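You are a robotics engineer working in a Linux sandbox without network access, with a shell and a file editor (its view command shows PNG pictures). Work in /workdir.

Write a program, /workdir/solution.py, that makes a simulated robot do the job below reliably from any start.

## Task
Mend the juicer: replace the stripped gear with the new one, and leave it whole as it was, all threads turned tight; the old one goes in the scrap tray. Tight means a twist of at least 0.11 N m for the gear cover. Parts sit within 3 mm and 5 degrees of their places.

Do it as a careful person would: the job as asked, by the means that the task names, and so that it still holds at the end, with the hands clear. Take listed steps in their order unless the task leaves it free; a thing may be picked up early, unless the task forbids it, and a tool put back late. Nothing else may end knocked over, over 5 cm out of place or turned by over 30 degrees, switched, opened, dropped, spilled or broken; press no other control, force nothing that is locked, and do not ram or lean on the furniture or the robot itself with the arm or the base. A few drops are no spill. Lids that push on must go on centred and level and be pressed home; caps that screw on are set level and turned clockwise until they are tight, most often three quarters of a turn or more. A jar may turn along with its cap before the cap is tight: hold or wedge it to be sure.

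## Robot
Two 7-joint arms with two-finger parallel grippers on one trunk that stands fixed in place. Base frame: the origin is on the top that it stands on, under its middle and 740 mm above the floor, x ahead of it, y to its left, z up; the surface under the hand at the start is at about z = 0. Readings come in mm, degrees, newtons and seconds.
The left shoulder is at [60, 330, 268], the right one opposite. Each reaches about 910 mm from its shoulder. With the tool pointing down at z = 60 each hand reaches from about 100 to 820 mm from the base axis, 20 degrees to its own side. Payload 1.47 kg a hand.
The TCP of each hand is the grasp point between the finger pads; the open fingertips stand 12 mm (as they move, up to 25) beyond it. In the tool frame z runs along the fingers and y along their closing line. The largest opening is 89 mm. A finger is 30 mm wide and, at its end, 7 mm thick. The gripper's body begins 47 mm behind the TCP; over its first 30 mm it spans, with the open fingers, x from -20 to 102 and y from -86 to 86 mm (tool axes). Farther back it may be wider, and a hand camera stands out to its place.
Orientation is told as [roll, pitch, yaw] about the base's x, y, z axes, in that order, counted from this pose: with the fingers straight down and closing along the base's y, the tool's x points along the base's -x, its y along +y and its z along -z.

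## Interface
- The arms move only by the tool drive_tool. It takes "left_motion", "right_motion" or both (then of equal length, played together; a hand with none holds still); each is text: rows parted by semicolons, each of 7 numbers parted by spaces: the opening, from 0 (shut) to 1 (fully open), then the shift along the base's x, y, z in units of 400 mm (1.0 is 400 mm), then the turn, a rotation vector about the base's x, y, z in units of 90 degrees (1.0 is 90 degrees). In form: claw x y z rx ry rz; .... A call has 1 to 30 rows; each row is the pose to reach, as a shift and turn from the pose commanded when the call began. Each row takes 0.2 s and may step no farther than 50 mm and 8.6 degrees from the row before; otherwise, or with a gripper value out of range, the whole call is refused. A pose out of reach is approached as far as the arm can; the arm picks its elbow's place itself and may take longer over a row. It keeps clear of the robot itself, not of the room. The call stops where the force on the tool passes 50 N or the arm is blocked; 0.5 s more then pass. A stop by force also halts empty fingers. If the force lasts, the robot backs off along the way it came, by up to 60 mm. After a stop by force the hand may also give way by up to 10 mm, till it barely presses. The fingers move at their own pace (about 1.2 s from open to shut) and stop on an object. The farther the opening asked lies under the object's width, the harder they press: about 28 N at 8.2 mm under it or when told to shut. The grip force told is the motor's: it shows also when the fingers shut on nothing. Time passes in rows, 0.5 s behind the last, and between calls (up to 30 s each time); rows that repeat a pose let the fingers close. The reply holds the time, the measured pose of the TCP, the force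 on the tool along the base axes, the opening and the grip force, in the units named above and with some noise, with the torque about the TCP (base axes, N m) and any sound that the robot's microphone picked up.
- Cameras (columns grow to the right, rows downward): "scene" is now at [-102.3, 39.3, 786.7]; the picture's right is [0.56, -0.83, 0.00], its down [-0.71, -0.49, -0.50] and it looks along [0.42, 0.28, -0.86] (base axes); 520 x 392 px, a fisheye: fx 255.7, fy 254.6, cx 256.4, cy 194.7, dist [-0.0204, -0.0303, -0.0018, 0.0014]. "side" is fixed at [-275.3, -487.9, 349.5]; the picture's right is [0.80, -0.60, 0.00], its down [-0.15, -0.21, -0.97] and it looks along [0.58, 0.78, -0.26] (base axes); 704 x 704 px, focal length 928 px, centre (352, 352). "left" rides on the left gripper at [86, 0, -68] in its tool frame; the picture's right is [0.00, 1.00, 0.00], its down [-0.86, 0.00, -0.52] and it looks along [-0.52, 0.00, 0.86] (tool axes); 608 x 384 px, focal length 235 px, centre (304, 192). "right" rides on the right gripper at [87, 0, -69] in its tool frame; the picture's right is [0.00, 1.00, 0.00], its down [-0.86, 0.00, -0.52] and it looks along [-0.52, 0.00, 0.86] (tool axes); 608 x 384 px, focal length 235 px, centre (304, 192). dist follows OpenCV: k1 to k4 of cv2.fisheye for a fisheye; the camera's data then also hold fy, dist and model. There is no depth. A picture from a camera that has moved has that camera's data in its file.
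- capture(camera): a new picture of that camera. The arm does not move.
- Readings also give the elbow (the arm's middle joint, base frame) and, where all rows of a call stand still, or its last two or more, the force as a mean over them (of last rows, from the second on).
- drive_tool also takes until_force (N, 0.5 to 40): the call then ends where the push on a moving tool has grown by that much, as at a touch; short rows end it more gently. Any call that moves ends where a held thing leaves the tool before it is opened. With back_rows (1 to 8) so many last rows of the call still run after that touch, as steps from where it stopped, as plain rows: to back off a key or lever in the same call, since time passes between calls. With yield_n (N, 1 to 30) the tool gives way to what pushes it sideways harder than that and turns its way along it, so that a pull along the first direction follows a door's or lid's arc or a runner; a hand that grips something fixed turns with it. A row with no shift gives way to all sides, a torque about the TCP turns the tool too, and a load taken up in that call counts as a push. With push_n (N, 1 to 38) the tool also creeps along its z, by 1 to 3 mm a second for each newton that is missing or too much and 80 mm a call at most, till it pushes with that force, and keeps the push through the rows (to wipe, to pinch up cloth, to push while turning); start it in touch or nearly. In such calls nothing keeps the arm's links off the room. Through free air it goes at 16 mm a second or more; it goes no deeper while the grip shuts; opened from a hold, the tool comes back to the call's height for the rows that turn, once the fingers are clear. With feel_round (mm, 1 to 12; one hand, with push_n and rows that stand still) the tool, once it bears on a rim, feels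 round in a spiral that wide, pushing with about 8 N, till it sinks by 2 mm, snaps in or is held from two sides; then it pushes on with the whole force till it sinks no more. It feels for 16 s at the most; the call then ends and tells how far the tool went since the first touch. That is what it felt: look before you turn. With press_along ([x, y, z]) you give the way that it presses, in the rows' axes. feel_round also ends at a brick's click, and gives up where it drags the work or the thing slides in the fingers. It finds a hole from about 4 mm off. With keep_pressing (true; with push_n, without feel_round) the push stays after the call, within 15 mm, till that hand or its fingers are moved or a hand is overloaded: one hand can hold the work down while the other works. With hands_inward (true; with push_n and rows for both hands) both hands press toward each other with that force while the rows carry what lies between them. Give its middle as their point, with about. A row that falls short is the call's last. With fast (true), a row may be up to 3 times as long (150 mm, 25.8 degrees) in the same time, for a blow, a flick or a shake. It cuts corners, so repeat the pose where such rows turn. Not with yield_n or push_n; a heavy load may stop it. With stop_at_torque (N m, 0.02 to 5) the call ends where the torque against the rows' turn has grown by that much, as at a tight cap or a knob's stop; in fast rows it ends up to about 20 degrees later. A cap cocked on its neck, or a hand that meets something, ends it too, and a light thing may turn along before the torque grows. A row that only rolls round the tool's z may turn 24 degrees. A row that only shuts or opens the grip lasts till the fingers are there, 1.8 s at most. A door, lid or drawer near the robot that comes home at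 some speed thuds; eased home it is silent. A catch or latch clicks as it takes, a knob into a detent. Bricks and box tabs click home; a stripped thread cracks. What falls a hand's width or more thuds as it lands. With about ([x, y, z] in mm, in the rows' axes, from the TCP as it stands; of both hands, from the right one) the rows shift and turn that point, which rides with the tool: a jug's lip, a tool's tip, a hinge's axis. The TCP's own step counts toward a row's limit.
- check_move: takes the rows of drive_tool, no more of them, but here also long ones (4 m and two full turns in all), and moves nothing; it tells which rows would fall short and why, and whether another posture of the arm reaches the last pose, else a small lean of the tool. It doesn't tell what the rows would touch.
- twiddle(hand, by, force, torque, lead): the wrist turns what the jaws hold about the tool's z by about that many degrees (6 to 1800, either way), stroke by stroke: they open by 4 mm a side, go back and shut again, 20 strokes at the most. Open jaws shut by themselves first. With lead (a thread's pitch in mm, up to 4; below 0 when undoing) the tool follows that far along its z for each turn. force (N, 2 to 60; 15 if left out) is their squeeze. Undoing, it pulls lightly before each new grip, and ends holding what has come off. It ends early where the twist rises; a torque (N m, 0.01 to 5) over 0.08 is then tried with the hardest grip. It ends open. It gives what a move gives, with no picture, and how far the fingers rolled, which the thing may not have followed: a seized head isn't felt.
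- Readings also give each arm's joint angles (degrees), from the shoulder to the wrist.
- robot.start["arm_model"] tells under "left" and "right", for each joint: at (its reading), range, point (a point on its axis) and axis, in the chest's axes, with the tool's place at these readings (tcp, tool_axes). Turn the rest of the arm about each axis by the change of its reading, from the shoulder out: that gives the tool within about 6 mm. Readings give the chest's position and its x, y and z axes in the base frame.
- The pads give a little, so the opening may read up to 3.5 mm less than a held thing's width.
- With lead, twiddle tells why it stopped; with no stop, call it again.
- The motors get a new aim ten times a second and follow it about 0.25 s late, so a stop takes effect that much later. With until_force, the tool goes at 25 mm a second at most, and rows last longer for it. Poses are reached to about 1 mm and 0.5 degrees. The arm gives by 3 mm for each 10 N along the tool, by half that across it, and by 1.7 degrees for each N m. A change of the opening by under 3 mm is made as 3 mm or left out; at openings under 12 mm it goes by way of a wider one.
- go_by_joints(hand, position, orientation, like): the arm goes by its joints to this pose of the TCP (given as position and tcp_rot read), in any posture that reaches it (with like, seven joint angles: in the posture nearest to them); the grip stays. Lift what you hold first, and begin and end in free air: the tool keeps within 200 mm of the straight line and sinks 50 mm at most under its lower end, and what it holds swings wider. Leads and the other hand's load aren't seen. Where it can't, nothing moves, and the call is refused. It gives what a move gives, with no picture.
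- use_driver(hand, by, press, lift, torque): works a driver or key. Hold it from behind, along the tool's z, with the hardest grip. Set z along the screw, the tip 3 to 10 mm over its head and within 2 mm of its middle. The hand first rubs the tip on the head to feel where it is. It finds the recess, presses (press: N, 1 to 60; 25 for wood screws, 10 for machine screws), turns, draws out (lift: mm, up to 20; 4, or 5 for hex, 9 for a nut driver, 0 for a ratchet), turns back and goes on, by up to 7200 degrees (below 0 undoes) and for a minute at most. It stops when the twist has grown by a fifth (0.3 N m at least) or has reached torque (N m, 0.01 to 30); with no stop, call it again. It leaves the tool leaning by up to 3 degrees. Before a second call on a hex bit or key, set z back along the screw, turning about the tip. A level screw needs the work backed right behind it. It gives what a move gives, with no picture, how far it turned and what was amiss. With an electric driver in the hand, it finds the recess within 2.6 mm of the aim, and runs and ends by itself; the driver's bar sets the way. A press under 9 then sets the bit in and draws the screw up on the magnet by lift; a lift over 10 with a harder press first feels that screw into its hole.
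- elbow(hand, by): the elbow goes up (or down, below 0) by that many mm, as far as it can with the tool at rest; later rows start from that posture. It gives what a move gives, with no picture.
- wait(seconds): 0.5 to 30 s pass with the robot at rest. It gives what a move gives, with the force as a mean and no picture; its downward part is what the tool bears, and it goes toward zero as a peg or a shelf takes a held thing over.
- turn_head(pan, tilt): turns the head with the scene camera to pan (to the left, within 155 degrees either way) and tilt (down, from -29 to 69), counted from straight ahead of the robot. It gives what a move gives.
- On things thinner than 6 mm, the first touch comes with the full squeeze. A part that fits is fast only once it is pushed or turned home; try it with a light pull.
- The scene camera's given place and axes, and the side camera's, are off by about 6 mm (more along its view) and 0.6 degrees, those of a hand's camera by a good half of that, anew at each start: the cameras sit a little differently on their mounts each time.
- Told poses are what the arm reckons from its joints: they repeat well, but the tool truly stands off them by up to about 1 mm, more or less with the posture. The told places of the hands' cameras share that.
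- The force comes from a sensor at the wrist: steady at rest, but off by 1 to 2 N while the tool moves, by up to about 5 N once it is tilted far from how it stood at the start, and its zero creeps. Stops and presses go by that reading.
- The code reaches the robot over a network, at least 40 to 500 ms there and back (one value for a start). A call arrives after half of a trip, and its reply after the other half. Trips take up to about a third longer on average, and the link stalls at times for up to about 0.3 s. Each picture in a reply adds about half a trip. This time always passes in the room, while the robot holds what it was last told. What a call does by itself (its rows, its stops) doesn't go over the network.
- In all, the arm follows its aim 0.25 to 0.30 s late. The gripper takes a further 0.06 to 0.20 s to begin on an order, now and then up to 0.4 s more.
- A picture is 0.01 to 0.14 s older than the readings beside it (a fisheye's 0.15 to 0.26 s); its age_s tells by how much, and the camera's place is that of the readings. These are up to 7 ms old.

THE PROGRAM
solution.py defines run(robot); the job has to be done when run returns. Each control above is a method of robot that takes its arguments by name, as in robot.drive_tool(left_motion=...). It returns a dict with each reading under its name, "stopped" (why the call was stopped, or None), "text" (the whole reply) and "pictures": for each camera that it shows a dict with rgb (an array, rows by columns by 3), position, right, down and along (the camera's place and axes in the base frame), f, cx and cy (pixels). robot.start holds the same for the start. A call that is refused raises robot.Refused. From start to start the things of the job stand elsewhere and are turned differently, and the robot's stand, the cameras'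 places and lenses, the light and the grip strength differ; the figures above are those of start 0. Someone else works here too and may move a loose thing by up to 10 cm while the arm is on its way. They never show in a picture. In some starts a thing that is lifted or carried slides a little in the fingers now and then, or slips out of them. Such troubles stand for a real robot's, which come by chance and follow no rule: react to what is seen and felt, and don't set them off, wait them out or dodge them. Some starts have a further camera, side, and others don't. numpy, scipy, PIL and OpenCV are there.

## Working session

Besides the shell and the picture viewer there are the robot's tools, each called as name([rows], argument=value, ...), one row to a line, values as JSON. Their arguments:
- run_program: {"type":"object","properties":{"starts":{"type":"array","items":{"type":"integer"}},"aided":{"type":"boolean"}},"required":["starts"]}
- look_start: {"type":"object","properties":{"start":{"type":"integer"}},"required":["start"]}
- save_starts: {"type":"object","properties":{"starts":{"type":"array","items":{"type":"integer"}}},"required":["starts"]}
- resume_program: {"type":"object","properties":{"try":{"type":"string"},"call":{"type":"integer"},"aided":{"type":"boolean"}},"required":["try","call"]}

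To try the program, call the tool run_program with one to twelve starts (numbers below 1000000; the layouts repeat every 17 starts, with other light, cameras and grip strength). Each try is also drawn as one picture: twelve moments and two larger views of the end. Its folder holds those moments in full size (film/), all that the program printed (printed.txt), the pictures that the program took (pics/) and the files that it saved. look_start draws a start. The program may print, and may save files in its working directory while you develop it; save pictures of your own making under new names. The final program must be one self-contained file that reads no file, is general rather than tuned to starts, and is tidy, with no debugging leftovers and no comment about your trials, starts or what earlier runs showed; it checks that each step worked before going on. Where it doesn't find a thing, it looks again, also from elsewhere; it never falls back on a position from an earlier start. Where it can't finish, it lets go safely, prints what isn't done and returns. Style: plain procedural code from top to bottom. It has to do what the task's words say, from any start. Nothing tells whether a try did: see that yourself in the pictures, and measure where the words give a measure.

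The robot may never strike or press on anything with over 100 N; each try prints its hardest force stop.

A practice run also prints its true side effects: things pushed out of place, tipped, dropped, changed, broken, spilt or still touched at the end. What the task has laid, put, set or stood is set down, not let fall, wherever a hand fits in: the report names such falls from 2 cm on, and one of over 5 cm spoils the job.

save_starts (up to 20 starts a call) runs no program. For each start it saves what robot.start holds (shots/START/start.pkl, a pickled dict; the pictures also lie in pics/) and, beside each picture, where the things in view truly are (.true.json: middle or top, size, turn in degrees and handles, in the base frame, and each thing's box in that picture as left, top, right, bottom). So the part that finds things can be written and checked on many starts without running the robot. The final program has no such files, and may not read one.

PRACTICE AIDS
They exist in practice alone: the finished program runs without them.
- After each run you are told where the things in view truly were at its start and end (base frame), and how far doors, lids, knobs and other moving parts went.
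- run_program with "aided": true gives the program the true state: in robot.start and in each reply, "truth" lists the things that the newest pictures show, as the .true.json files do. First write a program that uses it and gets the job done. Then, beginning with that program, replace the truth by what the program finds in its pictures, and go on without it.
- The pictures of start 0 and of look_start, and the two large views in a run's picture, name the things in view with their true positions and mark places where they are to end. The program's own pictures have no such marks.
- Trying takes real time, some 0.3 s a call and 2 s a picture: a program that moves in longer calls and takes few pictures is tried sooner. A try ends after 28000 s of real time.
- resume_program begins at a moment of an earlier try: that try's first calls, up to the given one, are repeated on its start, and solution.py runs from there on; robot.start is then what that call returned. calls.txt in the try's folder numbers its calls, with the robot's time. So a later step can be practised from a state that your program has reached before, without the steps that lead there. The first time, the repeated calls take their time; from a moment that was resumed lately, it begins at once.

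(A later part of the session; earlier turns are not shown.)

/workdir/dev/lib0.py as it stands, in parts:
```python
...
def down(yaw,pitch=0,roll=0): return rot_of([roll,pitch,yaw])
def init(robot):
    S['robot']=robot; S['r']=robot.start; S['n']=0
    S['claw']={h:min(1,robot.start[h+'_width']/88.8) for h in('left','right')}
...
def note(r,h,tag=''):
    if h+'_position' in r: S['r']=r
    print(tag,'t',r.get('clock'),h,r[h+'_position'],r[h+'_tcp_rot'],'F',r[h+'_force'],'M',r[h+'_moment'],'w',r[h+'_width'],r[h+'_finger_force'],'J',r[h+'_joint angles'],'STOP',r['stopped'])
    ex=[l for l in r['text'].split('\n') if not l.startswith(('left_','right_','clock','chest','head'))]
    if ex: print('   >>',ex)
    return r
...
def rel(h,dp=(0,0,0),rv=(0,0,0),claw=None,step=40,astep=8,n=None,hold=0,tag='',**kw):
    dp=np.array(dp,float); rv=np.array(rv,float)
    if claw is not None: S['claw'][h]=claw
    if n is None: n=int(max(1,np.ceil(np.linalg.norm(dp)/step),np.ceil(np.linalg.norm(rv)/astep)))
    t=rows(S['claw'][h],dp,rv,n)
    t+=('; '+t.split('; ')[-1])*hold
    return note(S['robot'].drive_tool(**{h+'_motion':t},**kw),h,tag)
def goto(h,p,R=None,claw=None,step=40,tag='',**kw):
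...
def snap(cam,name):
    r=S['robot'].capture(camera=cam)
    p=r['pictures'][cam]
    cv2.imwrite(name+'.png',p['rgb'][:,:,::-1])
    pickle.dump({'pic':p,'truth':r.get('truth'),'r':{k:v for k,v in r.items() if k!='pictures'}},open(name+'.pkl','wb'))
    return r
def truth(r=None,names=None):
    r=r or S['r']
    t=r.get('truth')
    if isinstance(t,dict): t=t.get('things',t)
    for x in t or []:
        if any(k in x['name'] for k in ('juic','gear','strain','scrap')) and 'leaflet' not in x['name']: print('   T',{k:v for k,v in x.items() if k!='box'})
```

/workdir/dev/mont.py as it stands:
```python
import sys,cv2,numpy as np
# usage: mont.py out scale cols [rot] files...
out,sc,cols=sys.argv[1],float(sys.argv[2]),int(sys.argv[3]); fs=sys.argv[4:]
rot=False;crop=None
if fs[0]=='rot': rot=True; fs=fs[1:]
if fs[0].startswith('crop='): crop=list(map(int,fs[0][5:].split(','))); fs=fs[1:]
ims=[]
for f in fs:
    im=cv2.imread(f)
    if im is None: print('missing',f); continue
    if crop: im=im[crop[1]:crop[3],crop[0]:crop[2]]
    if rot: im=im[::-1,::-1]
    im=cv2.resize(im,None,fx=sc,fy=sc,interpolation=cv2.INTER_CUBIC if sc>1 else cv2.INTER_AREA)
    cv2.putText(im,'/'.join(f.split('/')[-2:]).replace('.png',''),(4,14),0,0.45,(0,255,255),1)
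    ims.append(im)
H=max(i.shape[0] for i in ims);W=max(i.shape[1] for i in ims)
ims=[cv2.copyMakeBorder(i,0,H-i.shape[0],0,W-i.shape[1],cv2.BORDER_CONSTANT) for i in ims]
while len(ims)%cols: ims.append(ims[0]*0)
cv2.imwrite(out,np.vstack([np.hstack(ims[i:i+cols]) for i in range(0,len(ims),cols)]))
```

View /workdir/pics/a.png

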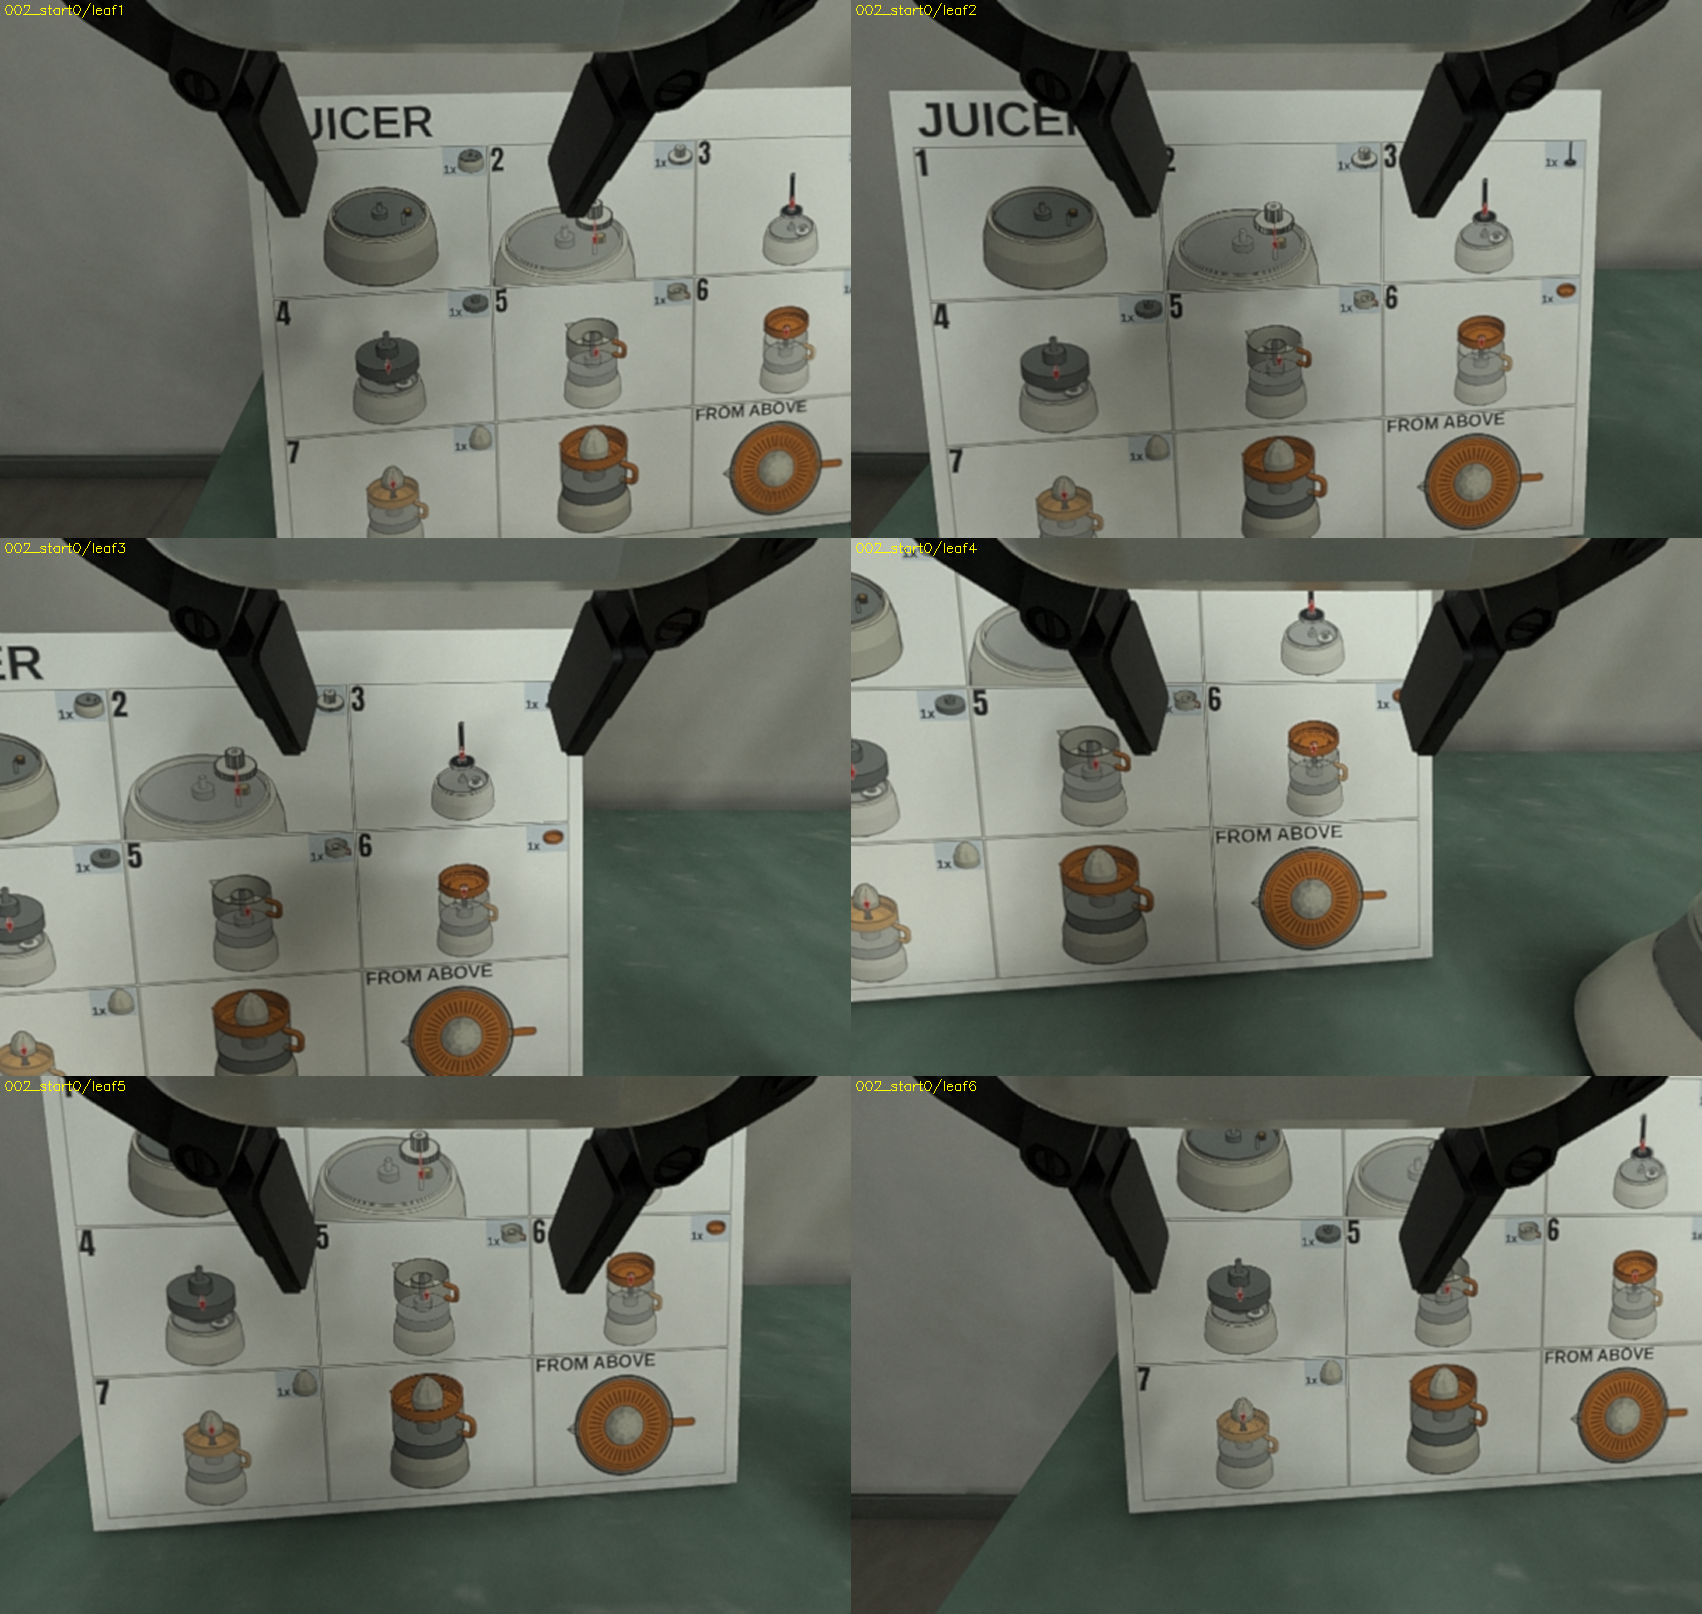

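View /workdir/pics/b.png

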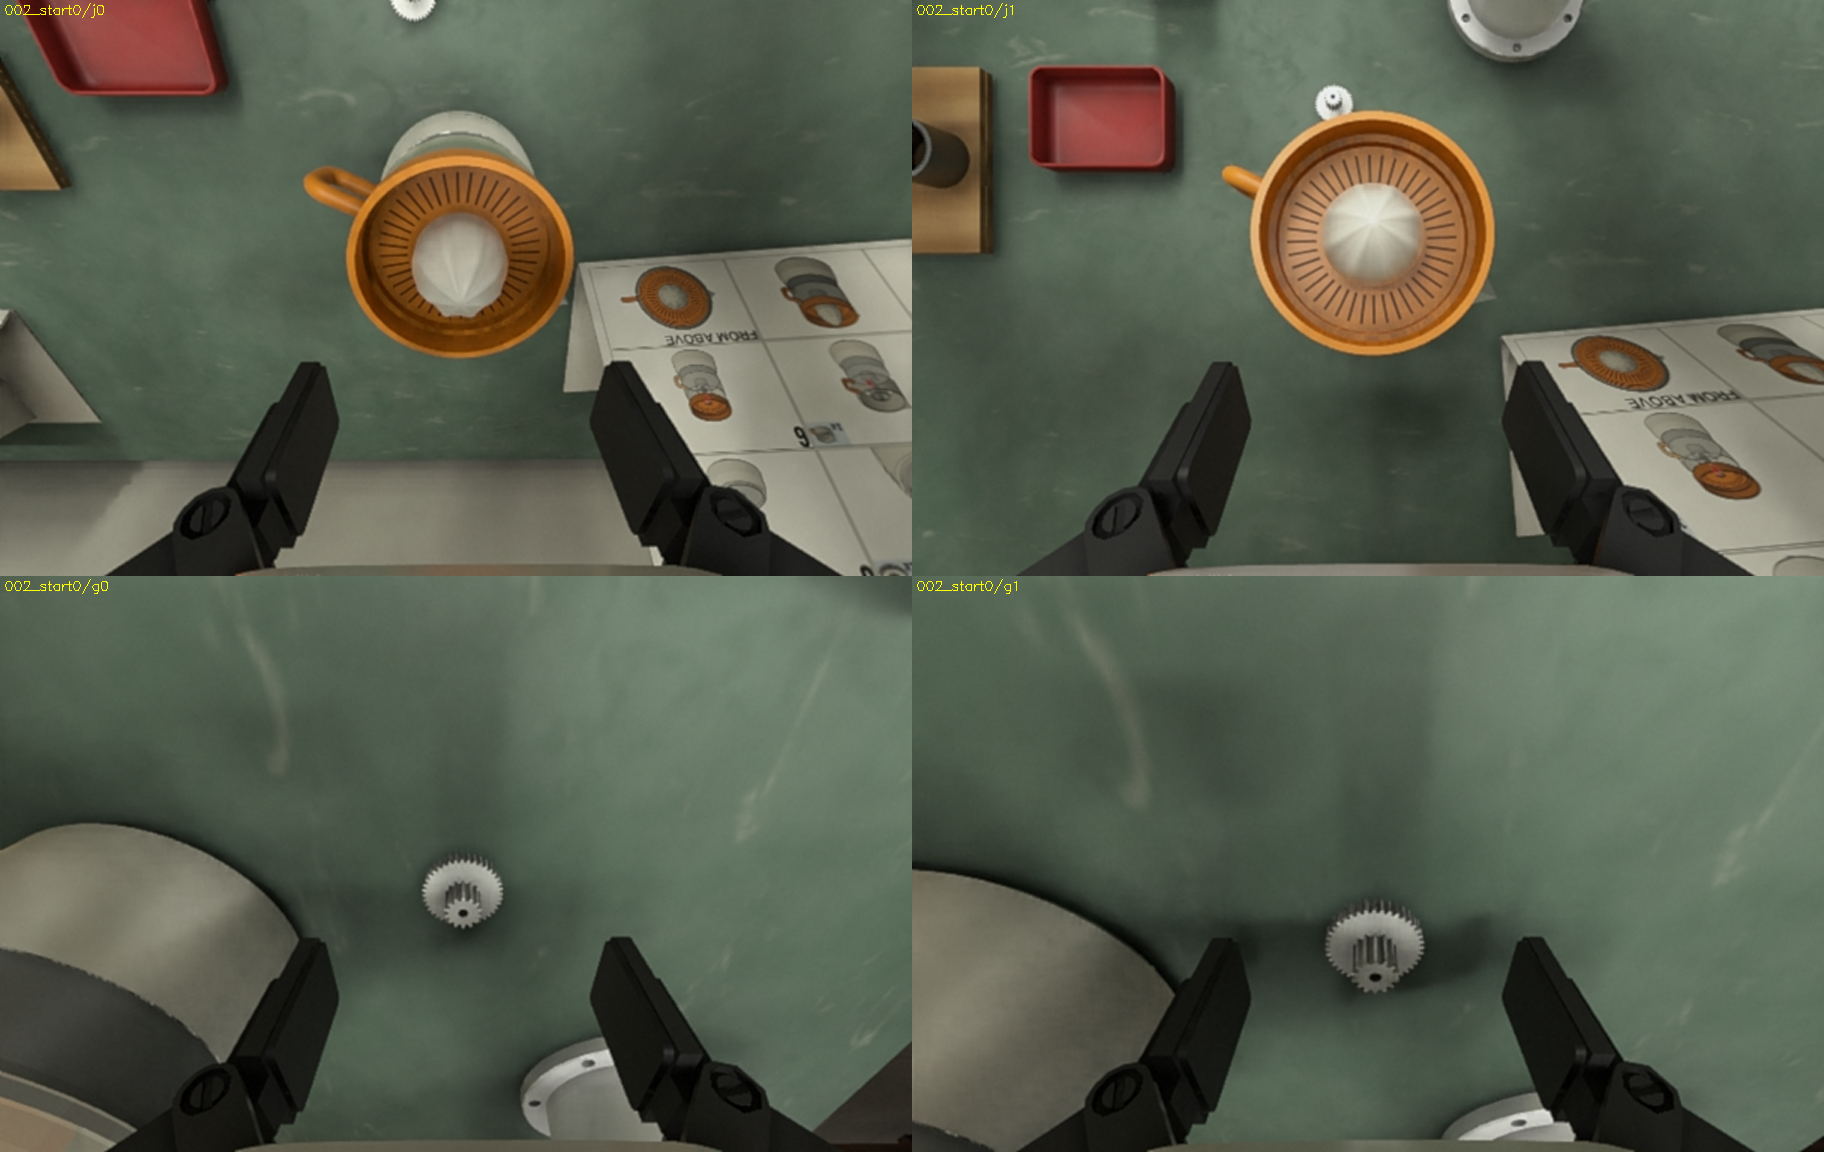

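```bash
cd /workdir; cat >> dev/lib0.py <<'EOF'
def tip(w): return 12+np.sqrt(55**2-(w/2-9)**2)-42
def grip(h,w,tag='grip',hold=1):
    return rel(h,claw=max(0,min(1,w/88.8)),hold=hold,tag=tag)
def fine(h,p,R=None,tag='fine'):
    goto(h,p,R,tag=tag,hold=1)
EOF
cat > dev/e2.py <<'EOF'
def run(robot):
    init(robot)
    h='right'
    goto(h,[310,192,260],down(65),claw=0.8)
    fine(h,[310,192,200],down(65))
    snap(h,'a0')
    fine(h,[310,192,167],down(65))
    snap(h,'a1')
    grip(h,0)
    note(robot.wait(seconds=0.6),h)
    snap(h,'a2')
    for i in range(5):
        rel(h,[0,0,3],hold=2,tag='lift')
    rel(h,[0,0,60],step=15,hold=2)
    truth(snap('side','a3'))
    snap(h,'a4')
    rel(h,[0,0,30],step=15,hold=2)
    goto(h,[420,-60,260],down(65))
    truth(snap('side','a5'))
    goto(h,[420,-60,45],down(65))
    rel(h,[0,0,-25],step=3,until_force=3)
    grip(h,75)
    rel(h,[0,0,220])
    goto(h,[310,192,260],down(65))
    truth(snap(h,'a6'))
    goto(h,[310+30,192+64,210],down(65,31))
    truth(snap(h,'a7'))
    goto(h,[310,192,200],down(65))
    truth(snap(h,'a8'))
EOF
cat dev/lib0.py dev/e2.py > solution.py
```

```text
(no output)
```

run_program(starts=[0], aided=true)

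```text
start 0: the program ran to its end; ended at 31 s after 29 calls; force stops 0; side effects: none; picture: runs/003_start0/film.png
truly, at the start (base frame, mm): juicer base middle [310.0, 192.0, 40.0], turned -115.0 degrees; new gear middle [165.0, 159.0, 10.0], turned -47.0 degrees; juice jug middle [306.0, 182.0, 115.0], turned -115.0 degrees; strainer middle [310.0, 192.0, 147.0], turned -115.0 degrees; juicing cone middle [310.0, 192.0, 165.0], turned -115.0 degrees; gear cover middle [310.0, 192.0, 87.0], turned -115.0 degrees; press scrap top [185.0, -50.0, 4.0], turned -90.0 degrees; juicer leaflet middle [464.0, 534.0, 133.0], turned -85.0 degrees; scrap tray middle [185.0, -50.0, 13.0], turned -90.0 degrees; ring gear middle [220.0, -200.0, 29.0], turned -90.0 degrees
truly, at the end (base frame, mm): juicer base middle [310.0, 192.0, 40.0], turned -115.0 degrees; new gear middle [165.0, 159.0, 10.0], turned -47.0 degrees; drive gear middle [310.0, 192.0, 122.0], turned -115.0 degrees; juice jug middle [306.0, 182.0, 115.0], turned -115.0 degrees; strainer middle [310.0, 192.0, 147.0], turned -115.0 degrees; juicing cone middle [420.0, -59.0, 26.0], turned -116.0 degrees; gear cover middle [310.0, 192.0, 87.0], turned -115.0 degrees; press scrap top [185.0, -50.0, 4.0], turned -90.0 degrees; scrap tray middle [185.0, -50.0, 13.0], turned -90.0 degrees; juicer leaflet middle [464.0, 534.0, 133.0], turned -85.0 degrees; ring gear middle [220.0, -200.0, 29.0], turned -90.0 degrees
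53.0, 104.0], 'yaw': -115.0, 'tilt': 0, 'foot_top_z': [70.0, 174.0]}
   T {'name': 'juice jug', 'centre': [306.0, 182.0, 115.0], 'size': [178.0, 122.0, 52.0], 'yaw': -115.0, 'tilt': 0, 'foot_top_z': [89.0, 141.0]}
   T {'name': 'strainer', 'centre': [310.0, 192.0, 147.0], 'size': [123.0, 123.0, 28.0], 'yaw': -115.0, 'tilt': 0, 'foot_top_z': [133.0, 161.0]}
   T {'name': 'juicing cone', 'centre': [420.0, -59.0, 26.0], 'size': [54.0, 54.0, 52.0], 'yaw': -116.0, 'tilt': 0, 'foot_top_z': [0.0, 52.0]}
   T {'name': 'gear cover', 'centre': [310.0, 192.0, 87.0], 'size': [118.0, 118.0, 49.0], 'yaw': -115.0, 'tilt': 0, 'foot_top_z': [62.0, 111.0]}
   T {'name': 'press scrap', 'top': [185.0, -50.0, 4.0], 'size': [114.0, 84.0], 'yaw': -90.0}
   T {'name': 'scrap tray', 'centre': [185.0, -50.0, 13.0], 'size': [120.0, 90.0, 25.0], 'yaw': -90.0, 'tilt': 0, 'foot_top_z': [0.0, 25.0]}
 t 31.4 right [311.0, 191.3, 200.1] [0.0, 0.4, 65.0] F [0.4, -0.7, 0.3] M [0.08, 0.03, -0.01] w 74.8 0.0 J [11.8, 50.8, 78.6, 88.6, -49.8, 82.5, -151.6] STOP None
   >> ["right joints allow a turn about the tool's z of: [350.0, -30.0]"]
   T {'name': 'juicer base', 'centre': [310.0, 192.0, 40.0], 'size': [136.0, 136.0, 80.0], 'yaw': -115.0, 'tilt': 0, 'foot_top_z': [0.0, 81.0]}
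   T {'name': 'new gear', 'centre': [165.0, 159.0, 10.0], 'size': [33.0, 33.0, 19.0], 'yaw': -47.0, 'tilt': 0, 'foot_top_z': [0.0, 19.0]}
   T {'name': 'drive gear', 'centre': [310.0, 192.0, 122.0], 'size': [53.0, 53.0, 104.0], 'yaw': -115.0, 'tilt': 0, 'foot_top_z': [70.0, 174.0]}
   T {'name': 'juice jug', 'centre': [306.0, 182.0, 115.0], 'size': [178.0, 122.0, 52.0], 'yaw': -115.0, 'tilt': 0, 'foot_top_z': [89.0, 141.0]}
   T {'name': 'strainer', 'centre': [310.0, 192.0, 147.0], 'size': [123.0, 123.0, 28.0], 'yaw': -115.0, 'tilt': 0, 'foot_top_z': [133.0, 161.0]}
   T {'name': 'juicing cone', 'centre': [420.0, -59.0, 26.0], 'size': [54.0, 54.0, 52.0], 'yaw': -116.0, 'tilt': 0, 'foot_top_z': [0.0, 52.0]}
   T {'name': 'gear cover', 'centre': [310.0, 192.0, 87.0], 'size': [118.0, 118.0, 49.0], 'yaw': -115.0, 'tilt': 0, 'foot_top_z': [62.0, 111.0]}
   T {'name': 'press scrap', 'top': [185.0, -50.0, 4.0], 'size': [114.0, 84.0], 'yaw': -90.0}
   T {'name': 'scrap tray', 'centre': [185.0, -50.0, 13.0], 'size': [120.0, 90.0, 25.0], 'yaw': -90.0, 'tilt': 0, 'foot_top_z': [0.0, 25.0]}
   T {'name': 'ring gear', 'centre': [220.0, -200.0, 29.0], 'size': [53.0, 53.0, 29.0], 'yaw': -90.0, 'tilt': 0, 'foot_top_z': [14.0, 43.0]}
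```

```bash
cd /workdir; R=runs/003_start0; grep -v -e '   T ' -e 'joints allow' $R/printed.txt | sed 's/ J \[[^]]*\]//' | cut -c1-200; grep 'joints allow' $R/printed.txt | grep -v '\]"\]$' | head;  python3 dev/mont.py pics/a.png 1 3 $R/a1.png $R/a2.png $R/a4.png $R/a6.png $R/a7.png $R/a8.png; python3 dev/mont.py pics/b.png 2.5 2 crop=300,150,560,490 $R/a3.png $R/a5.png
```

```text
 t 2.6 right [310.1, 192.7, 260.0] [-0.3, 0.0, 64.9] F [0.0, -0.1, 0.0] M [0.02, 0.0, 0.0] w 70.9 0.0 STOP None
fine t 3.8 right [310.4, 191.0, 199.7] [0.4, 0.1, 64.8] F [0.1, -0.4, 0.5] M [0.06, 0.01, 0.0] w 70.9 0.1 STOP None
fine t 4.9 right [309.3, 192.0, 166.9] [-0.3, -0.1, 65.3] F [0.0, -0.3, 0.3] M [0.04, 0.0, 0.0] w 70.9 0.1 STOP None
grip t 6.6 right [309.4, 192.0, 167.2] [-0.3, -0.2, 65.3] F [0.0, -0.1, 0.4] M [0.01, -0.01, 0.0] w 54.0 27.0 STOP None
 t 7.7 right [309.4, 192.0, 167.2] [-0.3, -0.2, 65.3] F [0.2, -0.5, 0.5] M [0.07, 0.02, 0.0] w 54.0 27.4 STOP None
lift t 9.0 right [309.5, 191.9, 170.1] [-0.3, -0.1, 65.3] F [0.0, 0.0, -0.1] M [-0.01, 0.0, -0.01] w 54.0 27.4 STOP None
lift t 10.2 right [309.3, 192.1, 172.9] [-0.3, -0.2, 65.3] F [0.0, -0.4, -0.4] M [0.06, -0.01, -0.01] w 54.0 26.7 STOP None
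lift t 11.4 right [309.4, 192.1, 176.0] [-0.3, -0.2, 65.3] F [-0.3, -0.3, -0.4] M [0.04, -0.04, 0.0] w 54.0 26.9 STOP None
lift t 12.6 right [309.7, 192.6, 179.0] [-0.3, -0.2, 65.3] F [0.2, -0.4, -0.2] M [0.05, 0.02, -0.01] w 54.0 27.1 STOP None
lift t 13.8 right [309.6, 192.4, 181.9] [-0.3, -0.2, 65.3] F [0.0, -0.6, -0.6] M [0.09, -0.01, 0.0] w 54.0 26.7 STOP None
 t 15.6 right [309.8, 192.1, 242.4] [-0.3, -0.2, 65.3] F [0.0, 0.0, -0.3] M [0.0, 0.0, 0.0] w 54.0 26.7 STOP None
 t 17.2 right [309.1, 192.5, 272.0] [-0.3, -0.2, 65.3] F [-0.5, 0.2, -0.4] M [-0.04, -0.07, 0.0] w 54.0 27.0 STOP None
 t 19.2 right [420.4, -60.2, 260.2] [0.0, 0.1, 65.1] F [0.0, 0.3, -0.2] M [-0.05, 0.02, -0.01] w 54.0 27.0 STOP None
 t 21.3 right [419.5, -59.8, 44.4] [0.1, 0.2, 64.9] F [-0.2, -0.7, -0.3] M [0.09, -0.03, 0.0] w 54.0 27.1 STOP None
 t 23.5 right [420.3, -59.7, 27.9] [0.1, 0.2, 64.9] F [0.0, -0.4, 0.6] M [0.08, -0.03, 0.0] w 54.0 26.8 STOP stopped in row 8 (right hand): the force on the tool changed by as much as was asked; the c
grip t 24.9 right [420.2, -59.7, 27.9] [0.1, 0.2, 64.9] F [0.0, -0.5, 0.1] M [0.08, 0.0, -0.01] w 74.8 0.1 STOP None
 t 26.7 right [419.6, -60.0, 247.7] [0.1, 0.0, 65.0] F [0.4, -0.1, -0.3] M [0.01, 0.06, 0.0] w 74.8 0.1 STOP None
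 t 28.7 right [311.1, 191.8, 259.3] [0.0, 0.3, 64.8] F [0.3, -0.2, -0.3] M [0.02, 0.03, -0.01] w 74.8 0.1 STOP None
 t 30.1 right [324.4, 224.1, 235.3] [-0.1, 15.1, 65.0] F [-0.5, -0.5, 0.5] M [0.05, -0.09, 0.01] w 74.8 0.0 STOP None
 t 31.4 right [311.0, 191.3, 200.1] [0.0, 0.4, 65.0] F [0.4, -0.7, 0.3] M [0.08, 0.03, -0.01] w 74.8 0.0 STOP None
   >> ["right joints allow a turn about the tool's z of: [360.0, -10.0]", "stopped in row 8 (right hand): the force on the tool changed by as much as was asked; the commanded pose now lies on the row's line, as far along as the tool got"]
```

View /workdir/pics/a.png

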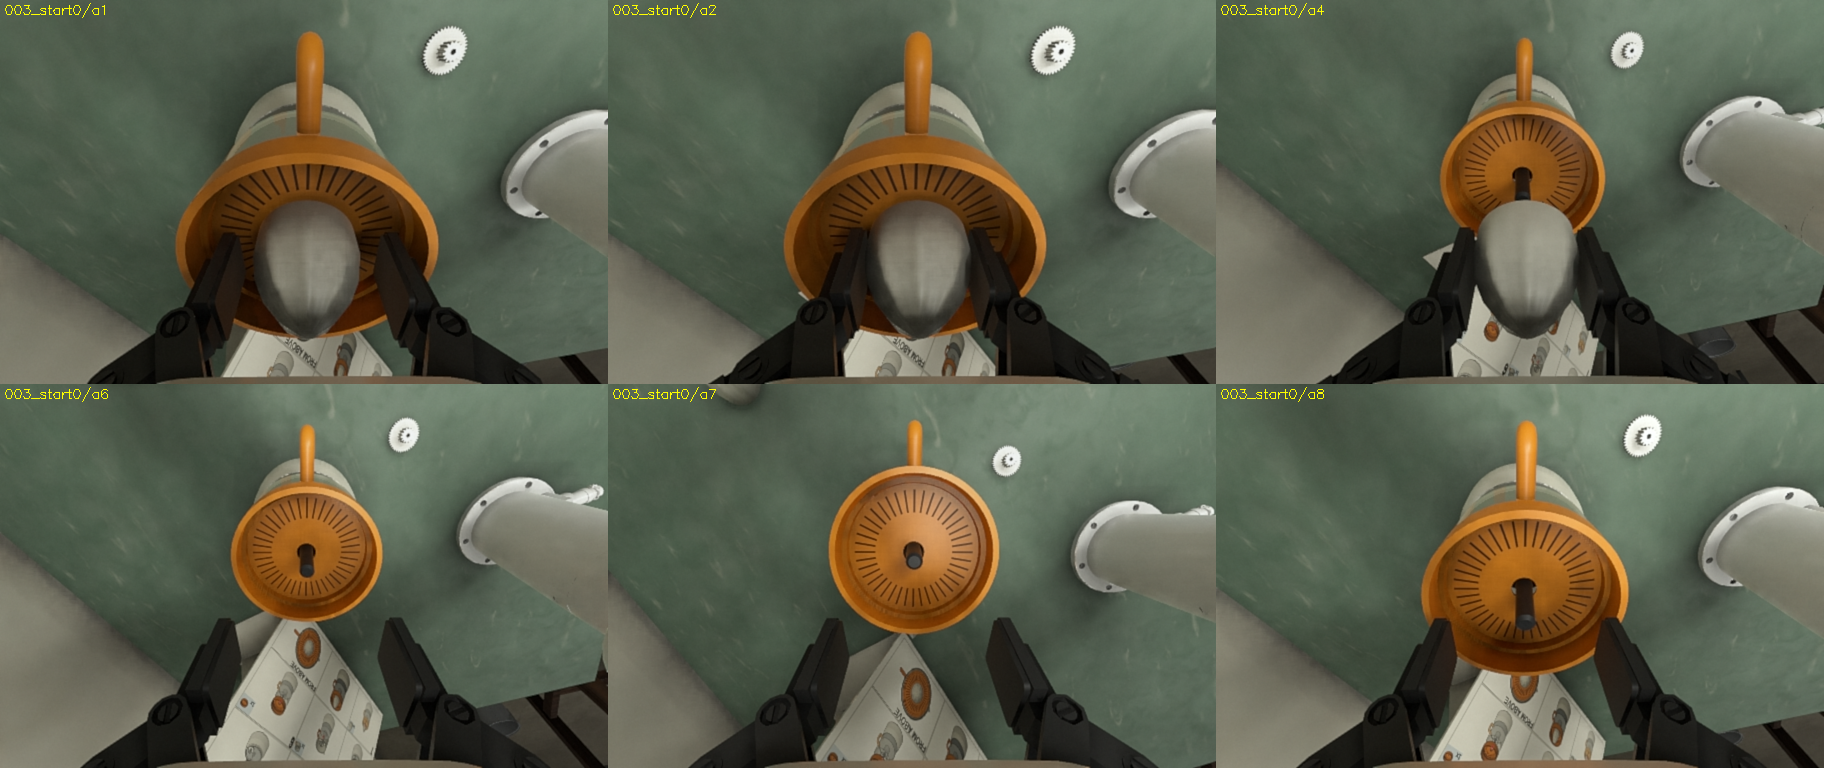

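View /workdir/pics/b.png

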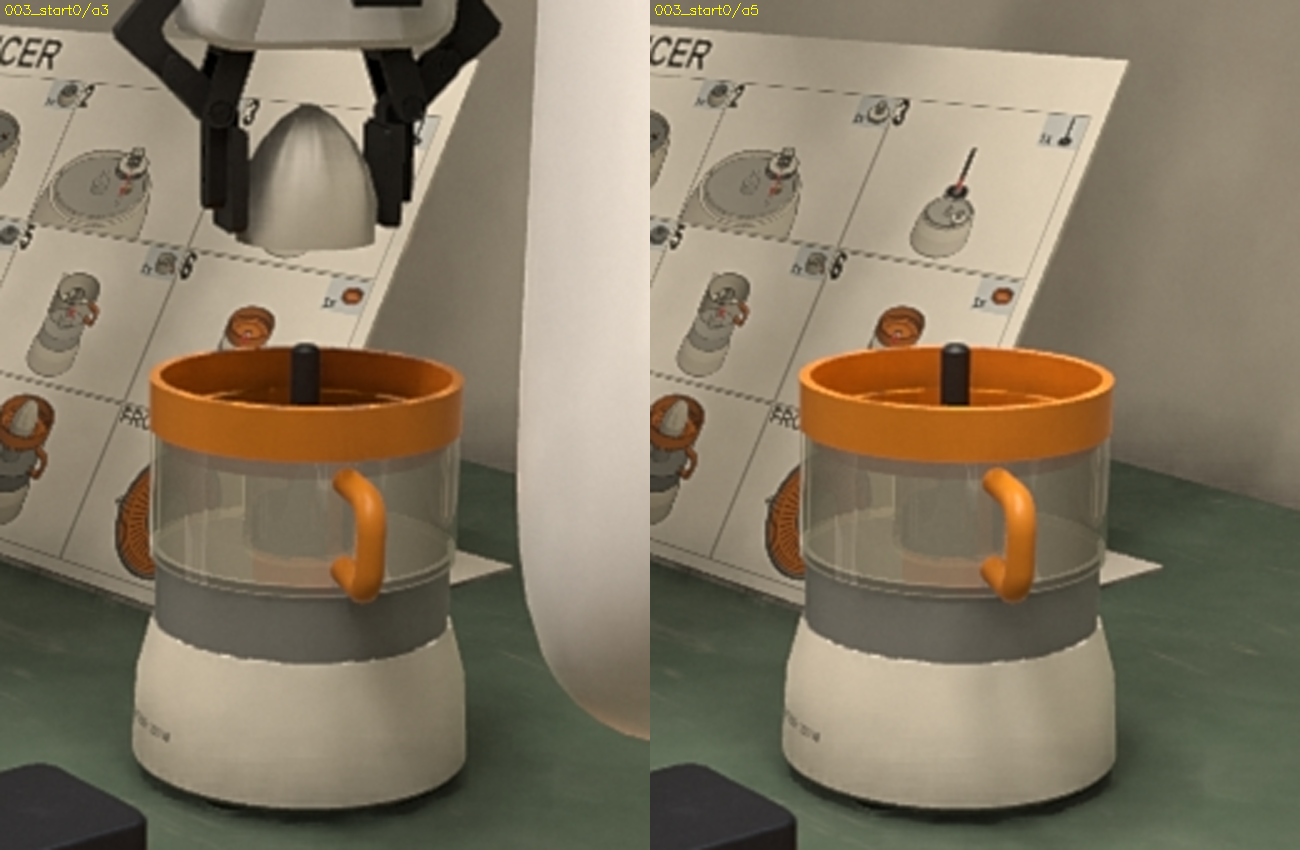

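```bash
cd /workdir; grep -A1 't 30.1' runs/003_start0/printed.txt | cut -c1-400; cat > dev/lib0.py <<'EOF'
import numpy as np, cv2, pickle, json
from scipy.spatial.transform import Rotation as Rot
R0=np.diag([-1.,1.,-1.])
S={}
def rot_of(rpy): return Rot.from_euler('xyz',rpy,degrees=True).as_matrix()@R0
def rpy_of(R): return Rot.from_matrix(R@R0).as_euler('xyz',degrees=True)
def down(yaw,pitch=0,roll=0): return rot_of([roll,pitch,yaw])
def init(robot,claw=None):
    S['robot']=robot; S['r']=robot.start; S['n']=0
    if 'left_position' not in robot.start: S['r']=robot.wait(seconds=0.5)
    r=S['r']
    S['claw']={h:(0 if r[h+'_finger_force']>5 else min(1,r[h+'_width']/88.8)) for h in('left','right')}
    S['cmd']={h:pose(h) for h in('left','right')}
def pose(h):
    r=S['r']; return np.array(r[h+'_position'],float),rot_of(r[h+'_tcp_rot'])
def note(r,h,tag=''):
    if h+'_position' in r: S['r']=r
    print(tag,'t',r.get('clock'),h[0],r[h+'_position'],r[h+'_tcp_rot'],'F',r[h+'_force'],'M',r[h+'_moment'],'w',r[h+'_width'],r[h+'_finger_force'],'J7',r[h+'_joint angles'][6])
    ex=[l for l in r['text'].split('\n') if not l.startswith(('left_','right_','clock','chest','head')) and 'joints allow' not in l]
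    if ex: print('   >>',ex)
    return r
def rows(claw,dp,rv,n):
    return '; '.join('%.4f '%claw+' '.join('%.5f'%v for v in list(dp*(i+1)/n/400)+list(rv*(i+1)/n/90)) for i in range(n))
def rel(h,dp=(0,0,0),rv=(0,0,0),claw=None,step=40,astep=8,n=None,hold=0,tag='',**kw):
    dp=np.array(dp,float); rv=np.array(rv,float)
    if claw is not None: S['claw'][h]=claw
    if n is None: n=int(max(1,np.ceil(np.linalg.norm(dp)/step),np.ceil(np.linalg.norm(rv)/astep)))
    t=rows(S['claw'][h],dp,rv,n)
    t+=('; '+t.split('; ')[-1])*hold
    r=note(S['robot'].drive_tool(**{h+'_motion':t},**kw),h,tag)
    p,R=S['cmd'][h]
    p,R=p+dp,Rot.from_rotvec(rv,degrees=True).as_matrix()@R
    pm,Rm=pose(h)
    if r['stopped'] or np.linalg.norm(pm-p)>4 or 'push_n' in kw or 'yield_n' in kw or 'about' in kw:
        if r['stopped'] and 'until_force' in kw and np.linalg.norm(dp)>0 and not rv.any():
            u=dp/np.linalg.norm(dp); p=p+u*((pm-p)@u)
        else: p,R=pm,Rm
    S['cmd'][h]=p,R
    return r
def goto(h,p,R=None,claw=None,step=40,tag='',**kw):
    p0,Rc=S['cmd'][h]
    if R is None: R=Rc
    dp=np.array(p,float)-p0; rv=Rot.from_matrix(R@Rc.T).as_rotvec(degrees=True)
    n=int(max(1,np.ceil(np.linalg.norm(dp)/step),np.ceil(np.linalg.norm(rv)/8)))
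    k=int(np.ceil(n/28))
    for i in range(k):
        r=rel(h,dp/k,rv/k,claw,step,tag=tag,**kw)
        if r['stopped']: break
    return r
def snap(cam,name):
    r=S['robot'].capture(camera=cam)
    p=r['pictures'][cam]
    cv2.imwrite(name+'.png',p['rgb'][:,:,::-1])
    pickle.dump({'pic':p,'truth':r.get('truth'),'r':{k:v for k,v in S['r'].items() if k!='pictures'}},open(name+'.pkl','wb'))
    return r
def truth(r=None,*names):
    r=r or S['r']
    for x in r.get('truth') or []:
        if any(k in x['name'] for k in names) and 'leaflet' not in x['name']: print('   T',' '.join(str(v) for k,v in x.items() if k!='box'))
def tip(w): return 12+np.sqrt(55**2-(w/2-9)**2)-42
def grip(h,w,tag='grip',hold=1):
    return rel(h,claw=max(0,min(1,w/88.8)),hold=hold,tag=tag)
def fine(h,p,R=None,tag='fine'):
    goto(h,p,R,tag=tag,hold=1)
def U(a): return np.array([np.cos(np.radians(a)),np.sin(np.radians(a)),0])
def Z(z): return np.array([0,0,z])
EOF
cat > dev/e3.py <<'EOF'
def run(robot):
    init(robot)
    h='right'
    C=np.array([310,192,0.])
    G=C+U(-115)*86
    goto(h,G+Z(200),down(65),claw=0.45)
    fine(h,G+Z(125),down(65))
    snap(h,'b0')
    grip(h,0)
    snap(h,'b1')
    for i in range(3):
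        rel(h,[0,0,4],hold=2,tag='lift')
    truth(snap('side','b2'),'jug','strainer')
    rel(h,[0,0,90],step=15,hold=2)
    truth(snap('side','b3'),'jug','strainer','drive','cover')
    snap(h,'b4')
    D=np.array([330,20,0.])+U(-115)*86
    goto(h,D+Z(227))
    goto(h,D+Z(50))
    truth(snap('side','b5'),'jug','strainer')
    rel(h,[0,0,-25],step=3,until_force=3)
    grip(h,40)
    rel(h,[0,0,190])
    truth(snap('side','b6'),'jug','strainer')
    goto(h,C+Z(230),down(65),claw=1)
    truth(snap(h,'b7'),'jug','strainer')
    goto(h,C+Z(190),down(65),claw=1)
    snap(h,'b8')
    goto(h,C+Z(140),down(65),claw=1)
    snap(h,'b9')
    goto(h,C+Z(140)+U(-115)*60,down(65),claw=1)
    snap(h,'b10')
EOF
cat dev/lib0.py dev/e3.py > solution.py
```

```text
 t 30.1 right [324.4, 224.1, 235.3] [-0.1, 15.1, 65.0] F [-0.5, -0.5, 0.5] M [0.05, -0.09, 0.01] w 74.8 0.0 J [49.7, 61.7, 59.6, 30.8, -47.3, 115.0, -167.7] STOP None
   >> ['right hand out of reach, approached as far as the arm can: row 3 (row 3: the arm is stretched; short by 22.0 mm and 8.0 degrees)', "right joints allow a turn about the tool's z of: [350.0, 0.0]"]
```

resume_program(try="003_start0", call=28, aided=true)

```text
start 0: the program ran to its end; ended at 56 s after 27 calls; force stops 0; side effects: none; picture: runs/004_start0/film.png
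truly, at the start (base frame, mm): juicer base middle [310.0, 192.0, 40.0], turned -115.0 degrees; new gear middle [165.0, 159.0, 10.0], turned -47.0 degrees; juice jug middle [306.0, 182.0, 115.0], turned -115.0 degrees; strainer middle [310.0, 192.0, 147.0], turned -115.0 degrees; juicing cone middle [310.0, 192.0, 165.0], turned -115.0 degrees; gear cover middle [310.0, 192.0, 87.0], turned -115.0 degrees; press scrap top [185.0, -50.0, 4.0], turned -90.0 degrees; juicer leaflet middle [464.0, 534.0, 133.0], turned -85.0 degrees; scrap tray middle [185.0, -50.0, 13.0], turned -90.0 degrees; ring gear middle [220.0, -200.0, 29.0], turned -90.0 degrees
truly, at the end (base frame, mm): juicer base middle [310.0, 192.0, 40.0], turned -115.0 degrees; new gear middle [165.0, 159.0, 10.0], turned -47.0 degrees; drive gear middle [310.0, 192.0, 122.0], turned -115.0 degrees; juice jug middle [325.0, 11.0, 26.0], turned -115.0 degrees; strainer middle [329.0, 21.0, 58.0], turned -115.0 degrees; juicing cone middle [420.0, -59.0, 26.0], turned -116.0 degrees; gear cover middle [310.0, 192.0, 87.0], turned -115.0 degrees; press scrap top [185.0, -50.0, 4.0], turned -90.0 degrees; scrap tray middle [185.0, -50.0, 13.0], turned -90.0 degrees; ring gear middle [220.0, -200.0, 29.0], turned -90.0 degrees; juicer leaflet middle [464.0, 534.0, 133.0], turned -85.0 degrees; planet carrier middle [265.0, -260.0, 23.0], turned -90.0 degrees; wear plate middle [175.0, -260.0, 23.0], turned -90.0 degrees
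-144.4
lift t 38.2 r [273.4, 114.4, 132.8] [0.2, 0.0, 64.9] F [0.0, -0.2, -1.5] M [-0.09, 0.05, -0.01] w 10.8 27.4 J7 -144.7
lift t 39.4 r [272.9, 114.7, 136.8] [0.2, 0.0, 64.9] F [-0.1, -0.9, -1.3] M [0.02, 0.03, -0.01] w 10.8 27.8 J7 -144.8
   T juice jug [305.0, 183.0, 127.0] [178.0, 122.0, 52.0] -116.0 0 [100.0, 153.0]
   T strainer [310.0, 193.0, 159.0] [123.0, 123.0, 28.0] -116.0 0 [144.0, 173.0]
 t 41.7 r [273.3, 114.1, 227.0] [0.2, 0.0, 64.9] F [-0.3, -0.5, -1.8] M [-0.04, 0.01, -0.01] w 10.8 28.6 J7 -148.7
   T drive gear [310.0, 192.0, 122.0] [53.0, 53.0, 104.0] -115.0 0 [70.0, 174.0]
   T juice jug [305.0, 182.0, 217.0] [178.0, 122.0, 52.0] -115.0 0 [190.0, 244.0]
   T strainer [310.0, 192.0, 249.0] [123.0, 123.0, 28.0] -115.0 0 [234.0, 264.0]
   T gear cover [310.0, 192.0, 87.0] [118.0, 118.0, 49.0] -115.0 0 [62.0, 111.0]
 t 43.5 r [292.3, -57.5, 227.3] [0.2, -0.2, 65.0] F [-0.2, -0.1, -1.5] M [-0.09, 0.04, 0.0] w 10.8 28.1 J7 -153.7
 t 45.1 r [292.7, -57.6, 49.8] [0.2, -0.2, 65.0] F [-0.2, 0.0, -1.7] M [-0.11, 0.03, 0.01] w 10.8 28.4 J7 -146.7
   T juice jug [325.0, 11.0, 40.0] [178.0, 122.0, 52.0] -115.0 0 [14.0, 67.0]
   T strainer [330.0, 21.0, 72.0] [123.0, 123.0, 28.0] -115.0 0 [58.0, 87.0]
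 t 47.2 r [292.7, -57.0, 35.6] [0.2, -0.3, 64.9] F [-0.4, 0.5, -0.7] M [-0.1, -0.1, 0.02] w 10.8 28.2 J7 -145.7
   >> ["stopped in row 7 (right hand): the force on the tool changed by as much as was asked; the commanded pose now lies on the row's line, as far along as the tool got"]
grip t 48.8 r [292.6, -57.1, 35.5] [0.2, -0.3, 65.0] F [-0.4, 0.1, 0.3] M [-0.03, -0.07, 0.0] w 40.0 0.1 J7 -145.7
 t 50.4 r [292.2, -57.4, 225.6] [0.1, -0.5, 65.0] F [-0.7, -0.2, 0.3] M [0.03, -0.1, -0.01] w 40.0 0.0 J7 -153.9
   T juice jug [325.0, 11.0, 26.0] [178.0, 122.0, 52.0] -115.0 0 [0.0, 52.0]
   T strainer [329.0, 21.0, 58.0] [123.0, 123.0, 28.0] -115.0 0 [44.0, 72.0]
 t 52.5 r [309.2, 193.0, 229.9] [0.1, 0.0, 65.0] F [-0.2, 0.2, 0.2] M [-0.01, -0.04, 0.0] w 88.8 0.0 J7 -153.0
   T juice jug [325.0, 11.0, 26.0] [178.0, 122.0, 52.0] -115.0 0 [0.0, 52.0]
   T strainer [329.0, 21.0, 58.0] [123.0, 123.0, 28.0] -115.0 0 [44.0, 72.0]
 t 53.4 r [309.1, 192.8, 190.5] [0.1, -0.2, 65.0] F [-0.4, -0.2, 0.3] M [0.01, -0.05, -0.01] w 88.8 0.1 J7 -151.1
 t 54.5 r [308.9, 192.6, 139.5] [0.1, -0.1, 65.0] F [-0.2, -0.5, -0.4] M [0.08, -0.02, 0.0] w 88.8 0.1 J7 -149.4
 t 55.6 r [283.2, 137.3, 139.4] [0.1, -0.4, 65.0] F [-0.5, -0.6, 0.0] M [0.07, -0.07, -0.01] w 88.8 0.0 J7 -146.0
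```

```bash
cd /workdir; R=runs/004_start0; head -6 $R/printed.txt | cut -c1-200;  python3 dev/mont.py pics/a.png 1 3 $R/b1.png $R/b4.png $R/b7.png $R/b8.png $R/b9.png $R/b10.png; python3 dev/mont.py pics/b.png 2.2 2 crop=300,100,620,540 $R/b3.png $R/b6.png
```

```text
 t 32.6 r [273.0, 114.6, 199.7] [-0.1, -0.1, 65.1] F [-0.3, -0.3, 0.3] M [0.03, -0.05, 0.0] w 40.0 0.0 J7 -147.7
fine t 33.8 r [272.3, 114.6, 124.8] [0.4, -0.2, 65.0] F [-0.4, 0.1, 0.1] M [-0.01, -0.06, 0.0] w 40.0 0.0 J7 -144.3
grip t 35.7 r [272.4, 114.5, 124.8] [0.2, -0.2, 64.9] F [0.0, -0.4, 0.2] M [0.03, -0.06, -0.04] w 10.8 27.9 J7 -144.0
lift t 37.0 r [272.5, 114.5, 128.0] [0.2, 0.0, 64.9] F [-0.5, -0.6, -1.3] M [-0.02, -0.03, -0.01] w 10.8 28.0 J7 -144.4
lift t 38.2 r [273.4, 114.4, 132.8] [0.2, 0.0, 64.9] F [0.0, -0.2, -1.5] M [-0.09, 0.05, -0.01] w 10.8 27.4 J7 -144.7
lift t 39.4 r [272.9, 114.7, 136.8] [0.2, 0.0, 64.9] F [-0.1, -0.9, -1.3] M [0.02, 0.03, -0.01] w 10.8 27.8 J7 -144.8
```

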